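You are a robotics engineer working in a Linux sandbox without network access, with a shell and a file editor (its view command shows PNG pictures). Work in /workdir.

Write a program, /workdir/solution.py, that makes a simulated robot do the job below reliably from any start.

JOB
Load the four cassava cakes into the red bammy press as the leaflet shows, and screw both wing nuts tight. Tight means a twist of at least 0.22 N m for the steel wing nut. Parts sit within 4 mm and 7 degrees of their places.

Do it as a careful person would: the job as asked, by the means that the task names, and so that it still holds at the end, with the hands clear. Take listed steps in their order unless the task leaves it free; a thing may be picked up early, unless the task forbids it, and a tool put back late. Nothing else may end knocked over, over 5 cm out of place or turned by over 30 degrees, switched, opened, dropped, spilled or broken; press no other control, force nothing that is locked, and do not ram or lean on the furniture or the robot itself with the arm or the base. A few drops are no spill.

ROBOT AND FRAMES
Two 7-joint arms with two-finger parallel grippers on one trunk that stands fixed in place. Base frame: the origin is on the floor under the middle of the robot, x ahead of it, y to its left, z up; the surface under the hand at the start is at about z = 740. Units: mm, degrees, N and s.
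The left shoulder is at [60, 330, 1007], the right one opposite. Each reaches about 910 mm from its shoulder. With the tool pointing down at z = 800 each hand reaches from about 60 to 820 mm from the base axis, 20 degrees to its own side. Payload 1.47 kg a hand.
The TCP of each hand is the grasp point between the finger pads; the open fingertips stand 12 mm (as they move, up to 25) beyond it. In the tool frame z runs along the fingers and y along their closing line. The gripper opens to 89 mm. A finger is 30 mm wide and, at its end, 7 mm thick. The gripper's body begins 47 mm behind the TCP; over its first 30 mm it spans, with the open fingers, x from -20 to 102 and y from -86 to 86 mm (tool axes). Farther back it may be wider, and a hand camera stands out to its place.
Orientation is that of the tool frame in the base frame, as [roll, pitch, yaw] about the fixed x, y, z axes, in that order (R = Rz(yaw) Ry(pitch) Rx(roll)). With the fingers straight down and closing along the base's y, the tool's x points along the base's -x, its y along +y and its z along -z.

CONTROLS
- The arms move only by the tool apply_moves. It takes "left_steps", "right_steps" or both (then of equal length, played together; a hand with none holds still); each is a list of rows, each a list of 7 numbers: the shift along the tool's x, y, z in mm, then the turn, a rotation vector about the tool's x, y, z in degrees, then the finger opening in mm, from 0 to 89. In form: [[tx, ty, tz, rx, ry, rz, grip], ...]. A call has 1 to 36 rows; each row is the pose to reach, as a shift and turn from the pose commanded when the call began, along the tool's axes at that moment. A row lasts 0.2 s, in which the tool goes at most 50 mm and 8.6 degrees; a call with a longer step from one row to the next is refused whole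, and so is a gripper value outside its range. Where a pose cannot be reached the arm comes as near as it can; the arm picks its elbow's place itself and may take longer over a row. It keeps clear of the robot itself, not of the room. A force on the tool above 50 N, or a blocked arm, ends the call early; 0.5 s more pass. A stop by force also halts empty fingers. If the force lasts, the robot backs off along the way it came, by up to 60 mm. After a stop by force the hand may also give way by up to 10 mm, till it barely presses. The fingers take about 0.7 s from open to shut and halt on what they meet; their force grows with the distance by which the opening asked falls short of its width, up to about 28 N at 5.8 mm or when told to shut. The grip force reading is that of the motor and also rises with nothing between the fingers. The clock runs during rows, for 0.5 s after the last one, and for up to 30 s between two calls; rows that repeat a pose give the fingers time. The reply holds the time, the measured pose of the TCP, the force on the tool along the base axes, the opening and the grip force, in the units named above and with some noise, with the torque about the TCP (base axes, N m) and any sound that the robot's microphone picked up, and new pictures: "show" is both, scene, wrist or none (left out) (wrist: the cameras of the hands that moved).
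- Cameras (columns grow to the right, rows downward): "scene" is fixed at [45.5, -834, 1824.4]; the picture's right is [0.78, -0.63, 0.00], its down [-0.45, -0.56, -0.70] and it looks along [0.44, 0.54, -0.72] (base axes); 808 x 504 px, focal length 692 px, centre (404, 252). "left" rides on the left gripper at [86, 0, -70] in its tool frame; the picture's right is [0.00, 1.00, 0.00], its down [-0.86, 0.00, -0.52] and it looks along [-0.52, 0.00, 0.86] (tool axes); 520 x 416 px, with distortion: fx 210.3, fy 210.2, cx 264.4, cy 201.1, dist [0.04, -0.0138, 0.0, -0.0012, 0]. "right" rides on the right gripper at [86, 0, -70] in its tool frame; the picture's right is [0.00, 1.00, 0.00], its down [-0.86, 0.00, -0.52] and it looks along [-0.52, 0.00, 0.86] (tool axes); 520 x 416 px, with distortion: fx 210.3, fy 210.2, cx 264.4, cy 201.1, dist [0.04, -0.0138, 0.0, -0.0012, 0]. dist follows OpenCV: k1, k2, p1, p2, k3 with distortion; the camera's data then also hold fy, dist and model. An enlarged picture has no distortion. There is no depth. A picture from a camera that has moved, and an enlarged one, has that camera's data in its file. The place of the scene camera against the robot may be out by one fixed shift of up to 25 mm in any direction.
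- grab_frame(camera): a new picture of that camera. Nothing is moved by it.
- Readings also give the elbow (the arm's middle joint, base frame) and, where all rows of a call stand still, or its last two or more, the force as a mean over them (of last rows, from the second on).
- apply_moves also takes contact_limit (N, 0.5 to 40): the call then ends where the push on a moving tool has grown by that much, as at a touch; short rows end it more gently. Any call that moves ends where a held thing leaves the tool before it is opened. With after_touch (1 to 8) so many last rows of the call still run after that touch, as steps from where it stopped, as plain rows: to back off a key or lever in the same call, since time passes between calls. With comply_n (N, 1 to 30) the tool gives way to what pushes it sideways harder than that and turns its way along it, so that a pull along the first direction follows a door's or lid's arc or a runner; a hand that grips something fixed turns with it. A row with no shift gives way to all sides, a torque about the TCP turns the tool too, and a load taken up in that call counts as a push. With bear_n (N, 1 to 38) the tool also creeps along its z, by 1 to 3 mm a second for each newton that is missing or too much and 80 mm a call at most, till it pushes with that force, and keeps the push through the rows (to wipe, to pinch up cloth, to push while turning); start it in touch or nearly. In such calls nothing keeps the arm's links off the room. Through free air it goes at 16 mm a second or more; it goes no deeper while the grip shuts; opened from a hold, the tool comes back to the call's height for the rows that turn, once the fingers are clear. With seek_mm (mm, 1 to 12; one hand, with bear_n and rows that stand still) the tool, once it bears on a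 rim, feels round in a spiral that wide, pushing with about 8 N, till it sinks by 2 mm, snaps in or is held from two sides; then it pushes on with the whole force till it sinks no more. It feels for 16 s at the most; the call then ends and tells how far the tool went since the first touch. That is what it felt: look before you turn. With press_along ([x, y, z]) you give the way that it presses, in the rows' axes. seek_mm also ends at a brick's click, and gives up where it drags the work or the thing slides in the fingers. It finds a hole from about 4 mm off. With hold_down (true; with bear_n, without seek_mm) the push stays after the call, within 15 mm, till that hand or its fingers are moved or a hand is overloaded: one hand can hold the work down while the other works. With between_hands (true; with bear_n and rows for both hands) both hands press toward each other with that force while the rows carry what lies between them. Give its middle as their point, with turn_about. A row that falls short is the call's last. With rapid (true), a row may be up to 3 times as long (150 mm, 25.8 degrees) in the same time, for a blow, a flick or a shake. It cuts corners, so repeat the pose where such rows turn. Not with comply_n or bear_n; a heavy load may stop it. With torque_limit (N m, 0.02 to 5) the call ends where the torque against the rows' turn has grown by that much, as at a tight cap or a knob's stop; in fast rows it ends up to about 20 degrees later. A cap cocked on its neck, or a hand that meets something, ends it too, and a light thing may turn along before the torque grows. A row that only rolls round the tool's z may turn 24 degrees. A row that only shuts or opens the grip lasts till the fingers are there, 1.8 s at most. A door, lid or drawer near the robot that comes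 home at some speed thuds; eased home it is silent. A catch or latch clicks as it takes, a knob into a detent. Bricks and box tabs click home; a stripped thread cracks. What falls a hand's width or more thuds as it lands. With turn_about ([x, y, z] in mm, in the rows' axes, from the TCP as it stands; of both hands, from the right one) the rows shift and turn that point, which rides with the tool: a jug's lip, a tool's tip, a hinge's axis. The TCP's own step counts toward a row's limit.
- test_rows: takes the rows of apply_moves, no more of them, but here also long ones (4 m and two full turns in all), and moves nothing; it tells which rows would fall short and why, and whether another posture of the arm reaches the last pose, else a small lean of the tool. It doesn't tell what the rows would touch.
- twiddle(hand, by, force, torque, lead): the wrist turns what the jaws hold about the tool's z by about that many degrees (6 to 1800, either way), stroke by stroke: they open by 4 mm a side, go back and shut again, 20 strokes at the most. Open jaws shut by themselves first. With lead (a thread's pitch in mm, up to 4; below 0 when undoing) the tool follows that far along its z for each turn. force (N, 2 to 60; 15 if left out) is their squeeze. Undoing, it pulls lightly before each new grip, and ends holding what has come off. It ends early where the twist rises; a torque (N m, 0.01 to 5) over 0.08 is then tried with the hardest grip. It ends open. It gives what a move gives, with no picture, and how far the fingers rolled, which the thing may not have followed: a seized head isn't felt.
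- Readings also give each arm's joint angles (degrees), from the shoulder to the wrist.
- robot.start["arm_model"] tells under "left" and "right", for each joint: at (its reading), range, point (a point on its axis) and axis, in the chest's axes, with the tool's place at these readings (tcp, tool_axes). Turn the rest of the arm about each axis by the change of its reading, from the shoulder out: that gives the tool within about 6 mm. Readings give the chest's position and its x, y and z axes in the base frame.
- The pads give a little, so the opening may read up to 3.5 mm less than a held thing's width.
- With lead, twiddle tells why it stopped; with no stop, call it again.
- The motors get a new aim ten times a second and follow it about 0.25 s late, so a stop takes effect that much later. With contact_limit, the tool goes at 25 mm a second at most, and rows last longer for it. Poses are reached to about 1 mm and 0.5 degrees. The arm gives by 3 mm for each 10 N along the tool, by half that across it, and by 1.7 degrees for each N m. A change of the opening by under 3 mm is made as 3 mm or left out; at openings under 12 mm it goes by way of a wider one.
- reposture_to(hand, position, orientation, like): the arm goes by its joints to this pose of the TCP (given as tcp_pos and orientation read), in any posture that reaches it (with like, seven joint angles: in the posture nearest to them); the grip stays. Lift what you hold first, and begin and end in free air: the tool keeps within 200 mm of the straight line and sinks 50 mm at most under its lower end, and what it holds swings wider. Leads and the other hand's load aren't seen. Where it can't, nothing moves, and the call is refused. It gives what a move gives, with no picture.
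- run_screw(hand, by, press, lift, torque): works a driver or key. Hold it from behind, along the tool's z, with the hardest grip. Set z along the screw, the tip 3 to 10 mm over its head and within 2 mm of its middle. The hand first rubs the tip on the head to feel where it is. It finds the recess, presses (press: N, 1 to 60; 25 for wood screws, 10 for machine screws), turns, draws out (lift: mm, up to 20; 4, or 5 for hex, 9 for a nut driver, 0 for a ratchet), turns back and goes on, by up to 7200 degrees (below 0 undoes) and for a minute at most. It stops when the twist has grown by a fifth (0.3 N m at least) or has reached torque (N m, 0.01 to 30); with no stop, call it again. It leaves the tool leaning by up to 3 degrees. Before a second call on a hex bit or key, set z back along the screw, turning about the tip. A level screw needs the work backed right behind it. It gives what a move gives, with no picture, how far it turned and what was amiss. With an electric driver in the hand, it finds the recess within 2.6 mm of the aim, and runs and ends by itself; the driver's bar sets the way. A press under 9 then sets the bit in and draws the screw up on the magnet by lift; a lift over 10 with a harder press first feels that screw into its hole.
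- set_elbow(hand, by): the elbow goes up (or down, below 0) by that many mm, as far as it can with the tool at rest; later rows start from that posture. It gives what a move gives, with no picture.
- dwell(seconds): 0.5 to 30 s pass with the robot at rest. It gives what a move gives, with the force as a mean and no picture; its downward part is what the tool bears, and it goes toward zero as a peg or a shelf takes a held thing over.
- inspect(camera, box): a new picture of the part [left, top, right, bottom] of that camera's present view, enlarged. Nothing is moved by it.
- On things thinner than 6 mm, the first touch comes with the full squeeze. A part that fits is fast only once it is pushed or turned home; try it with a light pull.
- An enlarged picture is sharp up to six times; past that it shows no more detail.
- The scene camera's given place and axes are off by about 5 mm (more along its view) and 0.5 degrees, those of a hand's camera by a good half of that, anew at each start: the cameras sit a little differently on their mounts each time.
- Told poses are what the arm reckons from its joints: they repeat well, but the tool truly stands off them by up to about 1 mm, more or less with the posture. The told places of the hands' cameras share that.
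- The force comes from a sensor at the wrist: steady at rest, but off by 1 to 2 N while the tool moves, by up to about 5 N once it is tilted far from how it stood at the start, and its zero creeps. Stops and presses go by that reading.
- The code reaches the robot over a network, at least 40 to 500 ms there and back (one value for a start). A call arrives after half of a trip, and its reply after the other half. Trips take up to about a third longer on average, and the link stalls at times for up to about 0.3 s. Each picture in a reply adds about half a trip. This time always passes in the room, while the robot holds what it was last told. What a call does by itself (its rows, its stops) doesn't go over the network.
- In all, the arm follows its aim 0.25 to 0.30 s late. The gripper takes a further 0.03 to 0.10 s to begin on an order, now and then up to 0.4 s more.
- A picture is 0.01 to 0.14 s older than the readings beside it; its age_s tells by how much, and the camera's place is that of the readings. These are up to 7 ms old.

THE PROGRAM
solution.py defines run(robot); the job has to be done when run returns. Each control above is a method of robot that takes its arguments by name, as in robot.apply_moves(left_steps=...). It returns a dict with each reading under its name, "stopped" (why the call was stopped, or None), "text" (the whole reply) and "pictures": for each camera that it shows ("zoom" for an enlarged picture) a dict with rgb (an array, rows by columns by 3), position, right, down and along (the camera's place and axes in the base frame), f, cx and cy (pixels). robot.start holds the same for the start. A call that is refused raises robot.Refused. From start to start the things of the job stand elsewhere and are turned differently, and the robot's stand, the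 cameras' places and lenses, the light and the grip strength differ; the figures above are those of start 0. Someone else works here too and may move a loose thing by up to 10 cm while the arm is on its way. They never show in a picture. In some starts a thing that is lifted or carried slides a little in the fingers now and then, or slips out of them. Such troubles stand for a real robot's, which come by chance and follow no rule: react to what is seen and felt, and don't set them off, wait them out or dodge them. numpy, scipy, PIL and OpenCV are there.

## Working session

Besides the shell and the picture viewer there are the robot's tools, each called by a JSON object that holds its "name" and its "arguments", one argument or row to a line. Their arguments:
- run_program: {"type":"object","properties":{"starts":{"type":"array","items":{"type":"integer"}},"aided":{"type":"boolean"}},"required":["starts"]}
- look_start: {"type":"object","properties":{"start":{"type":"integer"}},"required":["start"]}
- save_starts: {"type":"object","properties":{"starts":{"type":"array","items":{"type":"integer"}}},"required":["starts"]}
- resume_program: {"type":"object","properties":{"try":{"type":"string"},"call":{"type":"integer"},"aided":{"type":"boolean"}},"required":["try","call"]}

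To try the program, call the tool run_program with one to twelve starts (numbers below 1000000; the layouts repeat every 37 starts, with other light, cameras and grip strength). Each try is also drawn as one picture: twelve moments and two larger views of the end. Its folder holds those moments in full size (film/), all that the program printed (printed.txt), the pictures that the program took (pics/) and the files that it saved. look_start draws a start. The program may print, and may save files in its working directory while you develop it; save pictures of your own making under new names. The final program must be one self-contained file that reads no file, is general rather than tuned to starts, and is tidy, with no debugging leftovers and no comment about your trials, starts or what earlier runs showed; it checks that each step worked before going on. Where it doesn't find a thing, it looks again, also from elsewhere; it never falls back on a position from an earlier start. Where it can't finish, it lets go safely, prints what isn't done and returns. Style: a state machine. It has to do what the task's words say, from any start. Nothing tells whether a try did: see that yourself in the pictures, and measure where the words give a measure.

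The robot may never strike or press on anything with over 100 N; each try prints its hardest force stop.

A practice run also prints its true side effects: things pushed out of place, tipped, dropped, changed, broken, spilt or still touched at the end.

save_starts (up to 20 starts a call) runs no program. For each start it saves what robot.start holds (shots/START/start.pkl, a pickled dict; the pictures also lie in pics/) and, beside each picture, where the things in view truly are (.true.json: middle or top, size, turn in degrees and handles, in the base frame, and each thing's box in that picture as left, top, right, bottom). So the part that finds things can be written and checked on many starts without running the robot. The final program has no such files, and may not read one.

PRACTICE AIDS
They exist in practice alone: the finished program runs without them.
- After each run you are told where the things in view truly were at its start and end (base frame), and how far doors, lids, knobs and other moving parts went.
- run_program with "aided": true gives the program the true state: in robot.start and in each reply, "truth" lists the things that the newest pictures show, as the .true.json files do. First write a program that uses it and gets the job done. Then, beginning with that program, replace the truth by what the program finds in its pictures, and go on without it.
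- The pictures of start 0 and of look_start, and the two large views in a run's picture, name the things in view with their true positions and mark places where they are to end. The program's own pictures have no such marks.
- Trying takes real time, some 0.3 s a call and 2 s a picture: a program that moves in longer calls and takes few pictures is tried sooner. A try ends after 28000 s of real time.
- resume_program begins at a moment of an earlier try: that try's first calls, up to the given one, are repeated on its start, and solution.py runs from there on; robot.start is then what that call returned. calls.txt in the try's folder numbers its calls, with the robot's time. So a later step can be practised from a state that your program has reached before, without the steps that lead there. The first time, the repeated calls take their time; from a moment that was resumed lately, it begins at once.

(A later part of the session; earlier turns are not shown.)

```bash
cd /workdir && cat src/f_plan.py
```

```text
# ---------------------------------------------------------------- planning

# Of an upright part: the height of the grip on it, the least height of the fingertips, its width.
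HOLD = {"ring": (24, 10, 51), "cake": (17, 9, 42), "plunger": (31, 17, 22), "bar": (11, 2, 34), "nut": (16.5, 4, 39.5)}
# How low the fingertips may go when a part is set in.
FINGER_FLOOR = {"ring": 769.0, "cake": 798.0, "plunger": 798.0, "bar": 823.0, "nut": 842.0}
TILTS = (0, 5, -5, 10, -10, 20, -20, 30, -30, 38, -38, 45, -45)
ALL_ROUND = np.arange(0.0, 360.0, 10.0)
HOVER = 70.0
# Grips on a lying nut: the closing line's angle to the wings, its cost, the steepest tilt.
NUT_HOLDS = [(0, 0, 45), (90, 60, 10)] + [(side * angle, cost, steepest) for side in (1, -1) for angle, cost, steepest
                                          in ((17, 30, 45), (33, 25, 45), (50, 90, 45), (70, 110, 30))]
LAST_RESORT = 300

# How the tool may lean when it puts a part down: forward or back, and to the side.
LEANINGS = np.array(list(product(np.arange(-58.0, 48, 5), (0, 8, -8, 16, -16, 24, -24))))
LEANING_AXES = turn(LEANINGS[:, 1:] * (1, 0, 0)) @ tool_axes(0.0, LEANINGS[:, 0])

Hold = namedtuple("Hold", "cost point across width lowest steepest shifts tilt_cost", defaults=[(0, 8, -8), 0.5])
Grip = namedtuple("Grip", "cost tool width")
Goal = namedtuple("Goal", "cost pose turns slot")
Move = namedtuple("Move", "cost hand part width opening pick place slot")


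def grip_pose(point, yaw, tilt, lowest, width):
    """The tool pose whose pads close on the point with their lowest corner at this height."""
    R = tool_axes(yaw, float(tilt))
    sine, cosine, height = abs(R[2, 0]), -R[2, 2], point[2] - lowest
    behind = max(min(5, 0.65 * height, height / (sine + cosine)), (height - PAD_HALF * sine) / cosine)
    aside = PAD_HALF - (height - behind * cosine) / sine if tilt else 0.0
    return Pose(point + (behind - fingertip(width)) * R[:, 2] + aside * np.sign(R[2, 0]) * R[:, 0], R)


def lowest_finger(tool, width):
    return tool([(x * PAD_HALF, y * (width / 2 + 9), fingertip(width)) for x in (1, -1) for y in (1, -1)])[:, 2].min()


def is_round(kind, pose):
    """Whether the part looks the same from all sides."""
    return kind not in ("nut", "bar") and pose.lean < 12


def holds(kind, pose):
    """Where the fingers can close on a part that lies at this pose."""
    if pose.lean < 25:
        height, lowest, width = HOLD[kind]
        if kind == "bar":
            return [Hold(x / 4, (side * x, 0, height), (0, -side, 0), width, lowest, 40, (0,))
                    for x in (30, 50, 70) for side in (1, -1)]
        across = (1, 0, 0) if kind == "nut" or is_round(kind, pose) else np.cross(UP, pose.R[2])
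        found = [Hold(0, (0, 0, height), across, width, lowest, 45)]
        if kind == "nut":
            found += [Hold(20 + abs(angle), (0, 0, 8), toward(90.0 + angle), 18, 2, 30) for angle in (0, 15, -15)]
        return found
    if kind != "nut":
        height, lowest, width = {"ring": (18, 12, 51), "cake": (11, 9, 42), "plunger": (33, 2, 22)}[kind]
        return [Hold(0, (0, 0, height), np.cross(UP, pose.R[2]), width, lowest, 45)]
    return nut_holds(pose)


def roll_of(pose):
    """To which side a lying nut has rolled onto a wing; 0 if its wings are level."""
    return int(np.sign(pose.R[2, 0]) * (abs(pose.R[2, 0]) > 0.19))


def nut_holds(pose):
    """Where the fingers can close on a nut that lies on its side, by their angle to its wings."""
    found, corners = [], SHAPES["nut"].corners * (1, 0, 1)
    foot, rolled = pose(SHAPES["nut"].corners)[:, 2].min(), roll_of(pose)
    for angle, cost, steepest in NUT_HOLDS:
        # A wing tip that lies on the table gives a finger no hold; the slanted edge under it does.
        cost += LAST_RESORT * (rolled != 0 and angle not in (-33 * rolled, 90))
        across = turn([0, angle, 0])[:, 0]
        span = corners @ across
        ends = np.array([corners[np.abs(span - end) < 0.3].mean(0) for end in (span.min(), span.max())])
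        heights = pose(ends)[:, 2] - foot
        low = heights.min() < 7
        point = ends.mean(0) - pose.R[2] * (heights.mean() - max(4.2, heights.min()))
        found.append(Hold(cost, point, across, np.ptp(span), 0.2 if low else 1.5, steepest,
                          (0, 5, -5) if abs(angle) < 45 else (0,), 2.5 if low else 0.9))
    return found


def grips(kind, pose):
    """Ways to hold a part, the cheapest first."""
    found, foot = [], pose(SHAPES[kind].corners)[:, 2].min()
    ways = (-90,) if kind == "bar" or is_round(kind, pose) else (-90, 90)
    for hold, way, tilt in product(holds(kind, pose), ways, TILTS):
        if abs(tilt) <= hold.steepest:
            yaw, cost = heading(pose.R @ hold.across) + way, hold.tilt_cost * abs(tilt)
            tool = grip_pose(pose(hold.point), yaw, tilt, foot + hold.lowest, hold.width)
            for shift in hold.shifts if abs(tilt) <= 10 else (0,):
                found.append(Grip(hold.cost + cost + 0.3 * shift ** 2,
                                  pose.inverse() @ tool.shifted(shift * toward(yaw)), hold.width))
    return sorted((grip for grip in found if kind != "bar" or sees_hole(pose @ grip.tool, pose)), key=lambda grip: grip.cost)


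def sees_hole(tool, bar):
    """Whether the hand's camera sees the bar out to beyond its nearer hole."""
    end = bar((np.sign(bar.local(tool.p)[0]) * (STUDS[1] + 14), 0, 18))
    there = (tool @ Pose(CAMERA_PLACE, CAMERA_AXES)).local(end)
    return there[2] > 0 and there[1] / there[2] * CAMERA_FOCAL + CAMERA_CENTRE[1] > 15


class Planner:
    """Chooses the hand, the grip and the goal for the next part."""

    def __init__(self, world, hands):
        self.world, self.hands = world, hands
        self.spoilt, self.known = [], {}

    def stances(self, hand, tool, pivot, turns, opening, without=None):
        """The tool pose turned round a pivot: what each turn costs (inf if it cannot be), and the poses."""
        key = (hand.name, np.r_[tool.p, pivot, 100 * tool.R.ravel(), len(turns), opening].round().tobytes())
            positions, axes = pivot + about_z(turns) @ (tool.p - pivot), about_z(turns) @ tool.R
            above = np.maximum(positions + 50 * UP, np.minimum(positions + 105 * UP, positions * (1, 1, 0) + 925 * UP))
            slack = np.minimum(hand.slack(positions, axes), hand.slack(above, axes))
            costs = np.where(slack > 0, 0.4 * np.maximum(0, 25 - slack), np.inf)
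            reached = np.flatnonzero(slack > 0)
            if len(reached):
                around, above = hand.gaps(positions[reached], axes[reached], opening, without)
                costs[reached] += np.sqrt((np.maximum(0, 8 - around) ** 2).sum(1))
                costs[reached[(around.min(1) < 1.2) | (above.min(1) < 0.5)]] = np.inf
            for pose in self.spoilt:
                costs += 40 * ((flat_norm(positions - pose.p) < 25) & (angle_between(axes[..., 0], pose.R[:, 0]) < 28))
            self.known[key] = costs, positions, axes

    def best_move(self, part, pose, goals):
        """The cheapest move of a part that lies at this pose to one of goals(grip)."""
        best = None
        turns = ALL_ROUND if is_round(part.kind, pose) else np.zeros(1)
        key = np.r_[pose.p, pose.R.ravel()].tobytes()
            self.known[key] = grips(part.kind, pose)
        for grip in self.known[key]:
            if best and grip.cost + 15 > best.cost:
                break
            targets = goals(grip)
            for hand in self.hands if targets else ():
                for gap, cost in ((7, 0), (4, 15)):
                    picks = self.stances(hand, pose @ grip.tool, pose.p, turns, grip.width + 2 * gap, part)
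                    if np.isfinite(picks[0]).any():
                        break
                else:
                    continue
                twists = hand.twist_of(*picks[1:])
                starts = grip.cost + cost + picks[0] + 0.02 * np.abs(twists - hand.twist)
                for goal in targets:
                    places = self.stances(hand, goal.pose @ grip.tool, goal.pose.p, goal.turns, grip.width + 8, part)
                    totals = (starts[:, None] + goal.cost + places[0]
                              + 0.05 * np.abs(twists[:, None] - hand.twist_of(*places[1:])))
                    i, j = np.unravel_index(totals.argmin(), totals.shape)
                    if totals[i, j] < (best.cost if best else np.inf):
                        best = Move(totals[i, j], hand, part, grip.width, grip.width + 2 * gap,
                                    Pose(picks[1][i], picks[2][i]), Pose(places[1][j], places[2][j]), goal.slot)
        return best

    def slot_goal(self, kind, slot, grip):
        pose = self.world.slot_pose(kind, slot)
        lift = max(0.0, FINGER_FLOOR[kind] - lowest_finger(pose @ grip.tool, grip.width))
        steep = angle_between(grip.tool.axis, -UP) > 31 and kind != "bar"
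        return Goal(np.inf if steep else 0, pose.raised(lift), np.array([0.0, 180.0]) if kind == "bar" else ALL_ROUND, slot)

    def table_goal(self, part, R, spot, grip, turns=ALL_ROUND, cost=0.0):
        pose = part.shape.resting(R, spot, self.world.floor(spot))
        lift = max(0.0, self.world.floor(spot) + 1.5 - lowest_finger(pose @ grip.tool, grip.width))
        return Goal(cost + 3 * lift, pose.raised(lift), turns, None)

    def spots(self, part, near):
        """Open places on the table, the best first."""
        grid = disc(480, 30) + self.world.press.p + 12 * UP
        grid = grid[self.world.on_table(grid, 70) & (grid[:, 0] > 340) & (grid[:, 0] < self.world.press.p[0] + 120)]
        room = self.world.distance(grid, 110, part)
        reach = np.min([flat_norm(grid - hand.shoulder) for hand in self.hands], axis=0)
        costs = (0.4 * (110 - room) + 0.03 * (flat_norm(grid - near) + flat_norm(grid - self.world.press.p))
                 + 0.1 * np.maximum(0, np.abs(reach - 500) - 80))
        chosen = []
        for index in np.argsort(costs):
            if room[index] > part.shape.size + 12 and all(flat_distance(grid[index], s) > 70 for _, s in chosen):
                chosen.append((costs[index], grid[index]))
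        return chosen[:20]

    def standing_goals(self, part, grip, spots):
        """Ways to put a part down so nearly upright that it settles on its foot."""
        axes = LEANING_AXES @ grip.tool.R.T
        rests = angle_between(axes[..., 2], UP)
        costs = 0.8 * rests + 2 * np.maximum(0, rests - 28) + 0.5 * np.abs(LEANINGS[:, 1])
        return [self.table_goal(part, axes[index], spot, grip, cost=cost + costs[index])
                for index in costs.argsort()[:4] if rests[index] < 37 for cost, spot in spots]

    def onward(self, part, pose, spots):
        """The move that sets an upright part in, or that stands a fallen one up."""
        def goals(grip):
            if pose.lean < 25:
                return [self.slot_goal(part.kind, slot, grip) for slot in self.world.free_slots(part.kind)]
            return self.standing_goals(part, grip, spots)

        return self.best_move(part, pose, goals)

    def replan(self, move, held, to_slot):
        """A new goal for a part that has shifted in the fingers, or that would not go in."""
        self.known = {}
        hand, part, grip = move.hand, move.part, Grip(0, held.inverse(), move.width)
        pose = hand.pose @ held
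        spots = self.spots(part, pose.p)[:6]
        choices = ([self.slot_goal(part.kind, move.slot, grip)] if to_slot else [],
                   self.standing_goals(part, grip, spots),
                   [self.table_goal(part, pose.R, spot, grip, cost=cost) for cost, spot in spots])
        for goals in choices:
            moves = []
            for goal in goals:
                costs, positions, axes = self.stances(hand, goal.pose @ grip.tool, goal.pose.p, goal.turns, move.width + 8)
                costs = costs + goal.cost + 0.1 * np.abs(hand.twist_of(positions, axes) - hand.twist)
                best = costs.argmin()
                moves.append(move._replace(cost=costs[best], place=Pose(positions[best], axes[best]), slot=goal.slot))
            if any(np.isfinite(option.cost) for option in moves):
                return min(moves, key=lambda option: option.cost)
        return None

    def upright_stance(self, tool, turns, opening, without=None):
        """The hand that best takes this tool pose, turned round its own axis, and the turned pose."""
        self.known, options = {}, []
        for hand in self.hands:
            costs, positions, axes = self.stances(hand, tool, tool.p, turns, opening, without)
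            costs = (costs + 0.1 * np.abs(hand.twist_of(positions, axes) - 180 - 30 * hand.side)
                     + 0.02 * flat_distance(tool.p, hand.pose.p))
            options.append((costs.min(), hand, Pose(positions[costs.argmin()], axes[costs.argmin()])))
        cost, hand, pose = min(options, key=lambda option: option[0])
        if not np.isfinite(cost):
            raise Trouble("neither hand can stand upright there")
        return hand, pose

    def detour(self, part):
        """A move to another place on the table from which the part can go on."""
        fallback, attitudes = None, [part.pose]
        if part.kind == "nut" and not part.upright and not roll_of(part.pose):
            # On its hub alone a nut rolls away; tipped onto both wings it lies still.
            attitudes.insert(0, stood_up(part.pose, FALLEN["nut"][-1][0]))
        spots = [spot for _, spot in self.spots(part, part.middle)
                 if not part.upright or flat_distance(spot, part.middle) > 40]
        for attitude, spot in product(attitudes, spots[:20 if part.upright else 4]):
            moves = []
            for angle in [0.0] if part.upright else np.arange(0.0, 360.0, 30.0):
                R, turns = about_z(angle) @ attitude.R, ALL_ROUND if part.upright else np.zeros(1)
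                move = self.best_move(part, part.pose, lambda grip: [self.table_goal(part, R, spot, grip, turns)])
                after = move and self.onward(part, part.shape.resting(move.place.R @ move.pick.R.T @ part.pose.R, spot), [(0, spot)])
                fallback = fallback or move
                if after:
                    moves.append(move._replace(cost=move.cost + 0.3 * after.cost))
            if moves:
                return min(moves, key=lambda move: move.cost)
        return fallback

    def roundabout(self, part):
        """A move over the table for a part that cannot go straight into the press."""
        move = None if part.upright else self.onward(part, part.pose, self.spots(part, part.middle)[:5])
        if move and move.cost < LAST_RESORT:
            return move
        return min(filter(None, (move, self.detour(part))), key=lambda move: move.cost, default=None)

    def plan(self, kind):
        """The next move that brings a part of this kind nearer to its place, if there is one."""
        self.known = {}
        parts, slots = self.world.loose(kind), self.world.free_slots(kind)
        moves = [[self.best_move(part, part.pose, lambda grip: [self.slot_goal(kind, slot, grip)])
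                  if part.upright else None for slot in slots] for part in parts]
        costs = np.array([[move.cost if move else 500 for move in row] for row in moves])
        chosen = [moves[i][j] for i, j in zip(*linear_sum_assignment(costs)) if moves[i][j]]
        if chosen:
            return min(chosen, key=lambda move: move.cost + 0.02 * flat_distance(move.pick.p, move.hand.pose.p))
        for way in (self.roundabout, self.make_room):
            for part in parts:
                move = way(part)
                if move:
                    return move
        return None

    def make_room(self, part):
        """A move that takes a neighbour away from a part that no grip fits."""
        def gap(other):
            return part.shape.distance(part.pose.local(other.middle[None]), 999)[0] - other.shape.size

        for other in sorted((other for other in self.world.loose() if other is not part), key=gap)[:4]:
            if other.kind != "bar" and gap(other) < 60:
                far = [spot for _, spot in self.spots(other, other.middle)
                       if flat_distance(spot, part.middle) > part.shape.size + 120]
                move = self.best_move(other, other.pose, lambda grip: [
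                    self.table_goal(other, other.pose.R, spot, grip) for spot in far[:5]])
                if move:
                    return move
        return None
```

```bash
cd /workdir && cat src/g_job.py
```

```text
# ---------------------------------------------------------------- the job

# Places on the table over which the hands look, and the halves of the picture that they enlarge.
SURVEY = {"left": ((470, 260), (770, 220)), "right": ((480, -130), (780, -170), (720, -540), (460, -520))}
SURVEY_TWISTS = ((18.0, 25.0), (310.0, 320.0), (50.0, 65.0), (160.0, 180.0, 200.0))
TILES = ((10, 15, 270, 223), (250, 15, 510, 223))
ANY_TWIST = np.arange(40.0, 321.0, 20.0)

# Heights of a cake's top over where it should be: the range of a flat one, and the least of one on the rim.
CAKE_FLAT, CAKE_ON_RIM, NUDGES = (-4.5, 2.5), 28.0, 3
# How far over its seat a part's foot may stop and still be in.
SEATING = {"ring": 3.0, "cake": 3.5, "plunger": 5.0, "bar": 4.0, "nut": 1.8}
# If it stops higher than this, the hand feels round for the hole.
FEELING = {**SEATING, "cake": np.inf, "nut": 0.6}
# A nut is turned by its hub; it may slip by the backlash before the pads meet its wings.
HUB, NUT_OPENING, BACKLASH = 18.0, 52.0, 24.0
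BAR_TOP = FOOT["bar"] + 18
# The twist (N m) at which the nuts are left, and the most that is used to draw a high bar home.
TIGHT, TIGHTEST = 0.5, 0.8
# The job is given up after so many steps in which no part has gone in.
PATIENCE = 70


class Job:
    """The state machine: each state does one step and gives the name of the next."""

    def __init__(self, robot):
        self.robot, self.world, readings = robot, World(), dict(robot.start)
        self.hands = [Hand(robot, name, readings, self.world) for name in ("right", "left")]
        self.planner = Planner(self.world, self.hands)
        self.hand, self.move, self.held = self.hands[0], None, None
        self.focus, self.lost, self.wedged = None, None, None
        self.surveys, self.steps, self.misses, self.nudges = 0, 0, 0, 0
        self.run_down, self.tight, self.torque, self.reviewed = set(), set(), TIGHT, False

    def run(self, state="survey"):
        while state:
            stage(self, state)  #dev
            self.steps += 1
            try:
                state = getattr(self, state)() if self.steps < PATIENCE + 20 * (self.held is not None) else None
            except (Trouble, self.robot.Refused) as trouble:
                print(f"Step '{state}' did not work out: {trouble}")
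                note("TROUBLE", trouble)  #dev
                self.misses += 1
                state = "recover" if state != "recover" else "choose" if self.held is None else "let_go"
        self.finish()

    def use(self, hand):
        """Gives this hand the table to itself."""
        for other in self.hands:
            if other is not hand:
                other.park()
        if hand.winding > (60 if hand is self.hand and self.surveys else 20):
            hand.park()
        self.hand = hand

    def seat(self, part):
        """Books a part as being in its place."""
        self.world.parts = [other for other in self.world.parts
                            if other.slot is not None or np.linalg.norm(other.middle - part.middle) > 15] + [part]
        self.steps, self.nudges, self.planner.spoilt = 0, 0, []

    # Finding

    def survey(self):
        """Looks over the whole table, and measures the cameras on the press the first time."""
        views, twists = [], SURVEY_TWISTS[self.surveys % len(SURVEY_TWISTS)]
        self.steps += 12
        for hand in reversed(self.hands):
            self.use(hand)
            for point in SURVEY[hand.name]:
                pose = hand.viewpoint(np.array([*point, TABLE]), 420, twists, 10)
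                if pose:
                    hand.travel(pose, 89)
                    views += [(hand, hand.view(tile)) for tile in TILES]
        self.surveys += 1
        if not all(hand.calibrated for hand in self.hands):
            self.world.find_fixtures([view for _, view in views])
            if "press" not in self.world.fixtures:
                return "survey"
            self.world.find_bar([view for _, view in views])
            for hand in self.hands:
                if not hand.calibrated:
                    self.use(hand)
                    hand.calibrate(0.7 if any(other.calibrated for other in self.hands) else 8)
                    note("calibrated", hand.name, hand.calibrated, hand.correction, self.world.press.p)  #dev
        views = [view.correct(hand.correction) for hand, view in views]
        self.world.find_fixtures(views)
        self.world.find_bar(views)
        for view in views:
            self.world.observe(view)
        for view, kind in product(views, self.world.missing()):
            if kind != "bar":
                self.world.find_small_things(view, kind)
        note("missing", self.world.missing(), " ".join(f"{p.kind[0]}{p.middle[:2].round().astype(int)}{round(p.pose.lean)}" for p in self.world.loose()))  #dev
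        return "choose"

    def search(self):
        """Looks round the place where a part was lost, from up to three sides."""
        kind, twists = self.lost, ANY_TWIST
        for distance, radius in ((400, 330),) * 2 if kind == "bar" else ((230, 125), (330, 190), (230, 125)):
            options = [(hand, hand.viewpoint(self.focus, distance, twists))
                       for hand in sorted(self.hands, key=lambda hand: hand is not self.hand)]
            hand, pose = next((option for option in options if option[1]), (None, None))
            if hand is None:
                continue
            self.use(hand)
            hand.travel(pose, 89)
            twists = twists[np.abs(twists - hand.twist) > 50]
            view = hand.look(self.focus, radius)
            draw(view, SHAPES["press"], self.world.press)  #dev
            for slot in self.world.free_slots(kind) if kind == self.next_kind() else ():
                part = self.world.in_slot(view, kind, slot)
                if part:
                    self.seat(part)
                elif kind == "cake" and self.world.filled(view, slot) and self.nudges < NUDGES:
                    self.wedged = slot
                    return "nudge"
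            if kind == "bar":
                self.world.find_bar([view])
            self.world.observe(view)
            if kind != "bar":
                self.world.find_small_things(view, kind)
            note("missing", self.world.missing())  #dev
            if kind not in self.world.missing() or not len(twists):
                break
        return "choose"

    def next_kind(self):
        return next((kind for kind in COUNT if self.world.free_slots(kind)), None)

    def choose(self):
        kind = self.next_kind()
        if kind is None:
            return "screw"
        self.move = self.planner.plan(kind) if self.world.loose(kind) else None
        if self.move is None:
            return "survey"
        self.misses = 0
        note("move", self.move.part.kind, self.move.hand.name, self.move.slot, round(self.move.cost), self.move.part.middle, round(self.move.part.pose.lean), "tilt", round(180 - self.move.pick.lean), round(180 - self.move.place.lean))  #dev
        return "fetch"

    # Moving a part

    def fetch(self):
        """Looks at the part from close by, and takes it."""
        move, hand, part = self.move, self.move.hand, self.move.part
        self.focus, self.lost = part.middle, part.kind
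        if is_round(part.kind, part.pose):
            part.pose = Pose(part.pose.p, about_z(heading(move.pick.R[:, 1]) - 90))
        self.planner.spoilt.append(move.pick)
        self.use(hand)
        if part.kind == "bar" and move.slot is not None:
            self.sight_studs()
        hand.travel(move.pick.raised(HOVER), move.opening)
        before, part.sharpness = part.pose, 0.0
        view = hand.look(part.middle, 180 if part.kind == "bar" else 95)
        self.world.observe(view)
        draw(view, part.shape, part.pose)  #dev
        if part.last_view is not view:
            note("pick shift [0 0 0] False")  #dev
            self.world.parts = [other for other in self.world.parts if other is not part]
            return "search" if part.kind in self.world.missing() else "choose"
        change = turn_vector(part.pose.R @ before.R.T)
        pick = move.pick.turned(about_z(change[2]), self.focus).shifted(part.middle - self.focus)
        pick = pick.raised(np.clip(move.pick.p[2] - pick.p[2], -2, 2))
        around, above = hand.gaps(pick.p[None], pick.R[None], move.opening, part)
        note("pick shift", pick.p - move.pick.p, change.round(), "gap", round(around.min(), 1))  #dev
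        if around.min() < 0 or above.min() < -0.5 or flat_norm(change) > 12 or abs(change[2]) > 15:
            return "choose"
        hand.go_straight(pick.raised(42))
        hand.settle(pick.raised(42), 0.7)
        if hand.lower(pick, 6, 4) > 2:
            raise Trouble(f"the fingers met something on their way to the {part.kind}")
        if part.kind == "cake":
            hand.pinch(move.width)
        else:
            hand.set_opening(move.width - 9, rows=3)
        self.world.parts.remove(part)
        if not hand.gripping or part.kind != "cake" and not -6 < hand.read("opening") - move.width < 3:
            raise Trouble(f"the fingers missed the {part.kind}")
        across = hand.pose.R[:, 1]
        self.held = hand.pose.inverse() @ part.pose.shifted(across * dot(hand.pose.p - pick.p, across))
        return "carry"

    def sight_studs(self):
        """Measures the studs from where the hand is going to hold the bar, which will hide them."""
        hand, press, shifts = self.hand, self.world.press, []
        hand.travel(self.move.place.raised(50), 89)
        studs = sorted((press((x, 0, STUD_TOP - TABLE)) for x in STUDS), key=lambda stud: flat_distance(stud, hand.pose.p))
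        for stud in studs:
            view = hand.look(stud - 25 * UP, 40)
            screens = self.world.screens(stud, but=[SHAPES["press"]])
            fit = view.locate(SHAPES["stud"], [Pose(stud)], 3, (3, 3, 0.01, 0.01, 0.01, 0.01), screens)
            note("stud", round(fit.quality, 2), fit.count, fit.pose.p - stud)  #dev
            draw(view, SHAPES["stud"], fit.pose, screens)  #dev
            if fit.quality < 0.5:
                break
            shifts.append(fit.pose.p - stud)
        if shifts:
            along = studs[1] - studs[0]
            angle = wrap(heading(along + shifts[-1] - shifts[0]) - heading(along))
            self.world.fixtures["press"] = press.turned(about_z(angle), studs[0]).shifted(shifts[0] * (1, 1, 0))

    def carry(self):
        move, part = self.move, self.move.part
        foot = (move.place @ self.held).p[2]
        above = 50 if move.slot is None else RIM[part.kind] + 26 - foot
        self.hand.travel(move.place.raised(above), load=self.held(skin(part.shape.solids, 12)))
        return "set_down" if move.slot is None else "set_in"

    def fit_held(self):
        """A picture of the held part, and the fit of its outline."""
        hand, kind = self.hand, self.move.part.kind
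        tool, shape = hand.pose, SHAPES["squeezed cake" if kind == "cake" else kind]
        expected, freedom = tool @ self.held, (3, 0.7, 3, 1.5, 6, 0.1 if kind == "cake" else 2)
        if kind == "bar":
            view = hand.look(expected((np.sign(expected.local(tool.p)[0]) * 125, 0, 0)), 80)
        else:
            view = hand.look(expected(shape.middle) - 14 * UP, 56)
        fit = view.fit(shape, expected, freedom, frame=tool.R, reaches=(2.5, 1.6, 1.0, 0.7))
        if fit.quality < 0.8:
            rolls = (-20, -10, 0, 10, 20) if kind == "nut" else (0,)
            poses = [(expected @ Pose(np.zeros(3), about_z(roll))).turned(turn(pitch * tool.R[:, 1]), tool.p).raised(-drop)
                     for roll, pitch, drop in product(rolls, range(-24, 25, 6), np.arange(-3, 13, 1.5))]
            fit = max(fit, view.locate(shape, poses, 3, freedom, frame=tool.R), key=lambda fit: fit.quality)
        note("held", round(fit.quality, 2), fit.count, tool.local(fit.pose.p) - self.held.p, "lean", round(fit.pose.lean, 1))  #dev
        draw(view, shape, fit.pose)  #dev
        return view, fit

    def holding(self):
        """Whether a part is in the fingers; a cake is held so lightly that only a picture may tell."""
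        return self.held is not None and (
            self.hand.gripping or self.move.part.kind == "cake" and self.fit_held()[1].quality > 0.7)

    def measure_held(self):
        """Finds how the part sits in the fingers; gives the picture (None if unclear) and whether it has shifted."""
        kind, before = self.move.part.kind, self.hand.pose @ self.held
        if not self.holding():
            raise Trouble(f"the {kind} has left the fingers")
        view, fit = self.fit_held()
        if fit.quality < (FAIR_FIT if looks_like(view, kind, fit.pose) else 0.7):
            return None, False
        self.held = self.hand.pose.inverse() @ fit.pose
        return view, angle_between(fit.pose.axis, before.axis) > 6

    def measure_seat(self, view):
        """Where the held part is to sit, as this picture shows its seat, its stud or its ring (None: no ring)."""
        kind, slot = self.move.part.kind, self.move.slot
        screens = [(SHAPES[kind], self.hand.pose @ self.held)]
        if kind in ("cake", "plunger") and not self.world.sight_ring(view, slot, screens):
            return None
        seat = self.world.slot_pose(kind, slot)
        if kind not in ("ring", "nut"):
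            return seat
        shape, start = SHAPES["seat" if kind == "ring" else "stud"], Pose([*seat.p[:2], RIM[kind]])
        screens += [(part.shape, part.pose) for part in self.world.parts if part.slot is not None]
        fit = view.locate(shape, [start], 5, (3, 3, 0.8, 0.01, 0.01, 0.01), screens)
        note("target", round(fit.quality, 2), fit.count, fit.pose.p - start.p)  #dev
        draw(view, shape, fit.pose, screens, True)  #dev
        return seat.shifted(fit.pose.p - start.p) if fit.quality > FAIR_FIT else seat

    def change_goal(self, to_slot):
        move = self.planner.replan(self.move, self.held, to_slot)
        note("new goal", move and (move.slot, move.place.p, round(180 - move.place.lean)))  #dev
        self.move = move or self.move
        return "carry"

    def set_in(self):
        """Lines the part up with its place by one picture of both, and lowers it gently."""
        hand, move, kind = self.hand, self.move, self.move.part.kind
        view, shifted = self.measure_held()
        if shifted or view is None:
            return self.change_goal(shifted)
        seat = self.measure_seat(view)
        if seat is None:
            self.world.parts = [part for part in self.world.parts if (part.kind, part.slot) != ("ring", move.slot)]
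            return self.change_goal(False)
        held = stood_up(hand.pose @ self.held)
        yaw = wrap(2 * (heading(seat.R[:, 0]) - heading(held.R[:, 0]))) / 2 if kind == "bar" else 0.0
        place = Pose(seat.p, about_z(yaw) @ held.R) @ self.held.inverse()
        entry = place.raised(RIM[kind] + 3 - FOOT[kind])
        hand.go_straight(entry, 6)
        hand.settle(entry)
        lift = max(0.0, FINGER_FLOOR[kind] - lowest_finger(place, move.width))
        force, step = (2.5, 0.7) if kind == "cake" else (4, 0.7 if kind == "nut" else 1.5)
        hand.lower(place.raised(lift or -2), force, step)
        note("lowered: off", hand.pose.p - place.raised(lift).p, "lift", round(lift, 1))  #dev
        if kind == "bar" and hand.pose.p[2] - place.p[2] < SEATING[kind]:
            hand.wiggle()
            hand.lower(place.raised(-2), force, step)
            note("wiggled: off", hand.pose.p - place.p)  #dev
        if hand.pose.p[2] - place.p[2] - lift > FEELING[kind]:
            hand.seek(4)
            note("sought: off", hand.pose.p - place.raised(lift).p)  #dev
        if hand.pose.p[2] - place.p[2] - lift > SEATING[kind]:
            raise Trouble(f"the {kind} does not go in")
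        return "release"

    def set_down(self):
        """Puts the part on the table, to be taken again in a better way."""
        hand, move, part = self.hand, self.move, self.move.part
        view, shifted = self.measure_held()
        if shifted or view is None:
            return self.change_goal(False) if shifted else "let_go"
        held = move.place @ self.held
        floor = self.world.floor(held.p)
        height = min(held(part.shape.corners)[:, 2].min(), lowest_finger(move.place, move.width) - 1.5) - floor
        hand.go_straight(move.place.raised(7 - height), 12)
        left = hand.lower(move.place.raised(-0.5 - height), 3, 1.0)
        note("set down: left", round(left, 1))  #dev
        held = hand.pose @ self.held
        pose = part.shape.resting(stood_up(held).R if held.lean < 42 else held.R, held(part.shape.middle), floor)
        self.world.parts.append(Part(part.kind, pose))
        return "release"

    def let_go(self):
        """Lowers a part that it cannot see, or can take nowhere, onto whatever is under it."""
        hand = self.hand
        self.move = self.move._replace(slot=None)
        hand.lower(hand.pose.raised(TABLE + 2 - lowest_finger(hand.pose, self.move.width)), 3, 3)
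        return "release"

    def release(self):
        """Opens in two steps for a cake, and widely round a nut that sits loosely on its stud."""
        hand, move = self.hand, self.move
        self.focus = (hand.pose @ self.held)(move.part.shape.middle)
        for gap in {"cake": (2, 8), "nut": (8 if move.slot is None else 30,)}.get(move.part.kind, (8,)):
            hand.set_opening(move.width + gap)
        self.held, start = None, hand.pose
        hand.go(straight(start, start.raised(12), 4) + straight(start.raised(12), start.raised(60), 16))
        return "check"

    def check(self):
        """Looks whether the part has stayed where it was let go."""
        kind, slot = self.move.part.kind, self.move.slot
        if slot is None:
            self.world.observe(self.hand.look(self.focus, 95))
            return "search" if kind in self.world.missing() else "choose"
        seat = self.world.slot_pose(kind, slot)
        view = self.hand.look(seat(SHAPES[kind].middle), 200 if kind == "bar" else 50)
        part = self.world.in_slot(view, kind, slot)
        if part:
            self.seat(part)
            return "choose"
        if kind == "cake" and self.world.filled(view, slot):
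            self.wedged = slot
            return "nudge"
        return "search"

    def nudge(self):
        """Feels with the shut fingers how high a cake lies in its ring, and rubs a wedged one flat."""
        seat = self.world.slot_pose("cake", self.wedged)
        flat = FOOT["plunger"] + fingertip(0)
        hand, over = self.planner.upright_stance(Pose([*seat.p[:2], flat + 42], tool_axes(0.0, 0.0)), ALL_ROUND, 20)
        self.focus, self.lost = seat.p, "cake"
        self.nudges += 1
        self.use(hand)
        hand.travel(over, 0)
        hand.settle(over)
        for force in (3.0, 3.5, 4.0, 4.0, None):
            hand.lower(over.raised(-49), 2, 0.7)
            height = hand.pose.p[2] - flat
            note("nudged: height", round(height, 1))  #dev
            if not force or not CAKE_FLAT[1] < height < CAKE_ON_RIM:
                break
            hand.rub(Pose([*over.p[:2], hand.pose.p[2]], over.R), force)
            hand.go_straight(Pose([*over.p[:2], hand.pose.p[2] + 5], over.R), 3)
        hand.go_straight(over.raised(15), 12)
        hand.set_opening(70)
        if CAKE_FLAT[0] < height <= CAKE_FLAT[1]:
            self.seat(Part("cake", seat, slot=self.wedged))
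            return "choose"
        return None if self.nudges >= NUDGES and CAKE_FLAT[1] < height < CAKE_ON_RIM else "search"

    def recover(self):
        """Draws back; tries again with a part that is still in the fingers, or else looks for it."""
        hand = self.hand
        if self.holding():
            hand.follow(straight(hand.pose, hand.pose.raised(np.clip(940 - hand.pose.p[2], 1, 32)), 6))
            if self.misses > 4:
                return "let_go"
            return self.change_goal(False) if self.misses >= 2 else "carry"
        if self.held is not None:
            self.focus, self.held = (hand.pose @ self.held).p * (1, 1, 0) + PLATE_TOP * UP, None
        if hand.asked < 80:
            hand.set_opening(max(hand.asked, hand.read("opening")) + 12)
        hand.follow(straight(hand.pose, hand.pose.raised(np.clip(940 - hand.pose.p[2], 10, HOVER)), 10))
        return "search" if self.lost in self.world.missing() else "choose"

    # Screwing

    def measure_nut(self, slot):
        """Finds how a nut is turned and how far down its stud it has come."""
        nut = self.world.seated("nut")[slot]
        view = self.hand.look(nut.middle, 40)
        poses = [Pose(nut.pose.p, about_z(angle)).raised(rise) for angle in range(0, 180, 4) for rise in (-4, -2, 0, 2, 4)]
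        fit = view.locate(nut.shape, poses, 2, (1.5, 1.5, 3, 2, 2, 20))
        note("nut", slot, round(fit.quality, 2), fit.count, fit.pose.p, round(heading(fit.pose.R[:, 0])), "lean", round(fit.pose.lean, 1))  #dev
        draw(view, nut.shape, fit.pose)  #dev
        if fit.quality < FAIR_FIT:
            self.world.parts.remove(nut)
            self.focus, self.lost = nut.middle, "nut"
            raise Trouble("the nut is not on its stud")
        nut.pose = stood_up(fit.pose)
        return nut.pose.p[2]

    def over_nut(self, nut):
        """The hand, and its pose, whose pads close on the nut's hub with the wings between them."""
        tool = Pose(nut.pose.p + (5 + fingertip(HUB)) * UP, tool_axes(heading(nut.pose.R[:, 0]), 0.0))
        return self.planner.upright_stance(tool, np.array([0.0, 180.0]), NUT_OPENING, nut)

    def turn_nut(self, slot, height, step, torque, way=1):
        """Screws a nut down (way 1) or up (-1) to this height by half turns; gives the angle if it gets tight before."""
        nut = self.world.seated("nut")[slot]
        hand, tool = self.over_nut(nut)
        self.use(hand)
        hand.travel(tool.raised(45), NUT_OPENING)
        wanted = way * (self.measure_nut(slot) - height) / THREAD_PITCH * 360
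        tool = min((Pose(nut.pose.p + (5 + fingertip(HUB)) * UP, tool_axes(heading(nut.pose.R[:, 0]) + half, 0.0))
                    for half in (0, 180)), key=lambda pose: pose.gap(hand.pose)[1])
        hand.go_straight(tool.raised(24), 10)
        hand.settle(tool.raised(24), 0.7)
        if hand.lower(tool, 5, 3) > 2:
            raise Trouble("the fingers met something on their way to the nut")
        turned, tight = 0.0, False
        while not tight and turned < wanted - 10:
            if turned:
                hand.roll(-180 * way, 22.5, torque)
                hand.settle(Pose(tool.p - way * THREAD_PITCH * turned / 360 * UP, hand.pose.R), 0.9)
            hand.set_opening(HUB - 9)
            if not -4 < hand.read("opening") - HUB < 8:
                raise Trouble("the fingers missed the nut")
            before = hand.twist
            tight = hand.roll(way * np.clip(100 + way * hand.side * (before - 180), 15, wanted - turned + 5), step, torque)
            turned += abs(hand.twist - before) + 0.1
            hand.set_opening(NUT_OPENING)
        note("turned", round(turned), "of", round(wanted), tight)  #dev
        nut.pose = nut.pose.raised(-way * THREAD_PITCH * turned / 360)
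        hand.go_straight(hand.pose.raised(45), 10)
        self.measure_nut(slot)
        return turned if tight else None

    def screw(self):
        """Runs both nuts down until they are nearly on the bar, so that it stays level."""
        for slot in sorted(set(self.world.seated("nut")) - self.run_down, reverse=self.hand.side > 0):
            self.turn_nut(slot, BAR_TOP + 2.5, 22.5, 0.7 * TIGHT)
            self.run_down.add(slot)
        return "tighten"

    def nut_heights(self):
        return {slot: nut.pose.p[2] for slot, nut in self.world.seated("nut").items()}

    def tighten(self):
        """Tightens the nuts evenly and in turn, until neither gives any more and the bar is home."""
        heights = self.nut_heights()
        slot = max(set(heights) - self.tight, key=heights.get)
        even = np.clip(min(heights.values()) - 0.7, BAR_TOP - 4, BAR_TOP + 0.2)
        self.steps += 1
        turned = self.turn_nut(slot, BAR_TOP - 4 if self.tight else even, 5, self.torque)
        if turned is None:
            self.tight = set()
            return "tighten"
        self.tight = {slot} | (self.tight if turned < BACKLASH + 25 else set())
        if len(self.tight) < len(heights):
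            return "tighten"
        low, high = sorted(self.nut_heights().values())
        if high > BAR_TOP + 0.7 and self.torque < TIGHTEST:
            self.tight, self.torque = set(), TIGHTEST
            return "ease" if high - low > 2.5 else "tighten"
        self.tight = {slot for slot, height in self.nut_heights().items() if height < BAR_TOP + 3}
        return "review"

    def ease(self):
        """Slackens both nuts, and sways the end of the bar that hangs on its stud until it drops."""
        heights, press = self.nut_heights(), self.world.press
        for slot in sorted(heights, key=heights.get):
            self.turn_nut(slot, max(heights[slot] + 0.5, BAR_TOP + 2.5), 10, 2 * TIGHTEST, way=-1)
        height, _, width = HOLD["bar"]
        point = press((np.sign(STUDS[max(heights, key=heights.get)]) * 66, 0, FOOT["bar"] + height + 2 - TABLE))
        tool = grip_pose(point, heading(press.R[:, 0]), 0, FOOT["bar"] + 4, width)
        hand, tool = self.planner.upright_stance(tool, np.array([0.0, 180.0]), width + 14, self.world.seated("bar")[0])
        self.use(hand)
        hand.travel(tool.raised(50), width + 14)
        if hand.lower(tool, 5, 3) < 2:
            hand.set_opening(width - 9, rows=3)
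            hand.wiggle()
            hand.set_opening(width + 14)
        hand.go_straight(tool.raised(50), 12)
        return "tighten"

    def review(self):
        """Draws back to where the hand's camera sees the whole press, and checks the bar."""
        hand, middle = self.hands[0], self.world.slot_pose("bar", 0).p
        self.use(hand)
        hand.travel(hand.viewpoint(middle, 350, np.arange(230.0, 311, 20)) or hand.parking, 89)
        self.reviewed = self.world.in_slot(hand.look(middle, 200), "bar", 0) is not None
        return None

    def finish(self):
        """Tells what is not done, and in that case takes the hands out of the way."""
        undone = [f"{kind} {slot + 1} is not in its place" for kind in COUNT for slot in self.world.free_slots(kind)]
        undone += [f"nut {slot + 1} is not tight" for slot in range(COUNT["nut"]) if slot not in self.tight]
        if not undone:
            print("The press is loaded and both nuts are tight" + ("." if self.reviewed else "; the last look was unclear."))
            return
        print("Not done: " + "; ".join(undone) + ".")
        for hand in self.hands:
            try:
                hand.set_opening(max(hand.asked, hand.read("opening") + 10))
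                hand.park()
            except (Trouble, self.robot.Refused) as trouble:
                print(f"The {hand.name} arm stays where it is: {trouble}")


def run(robot):
    Job(robot).run()
```

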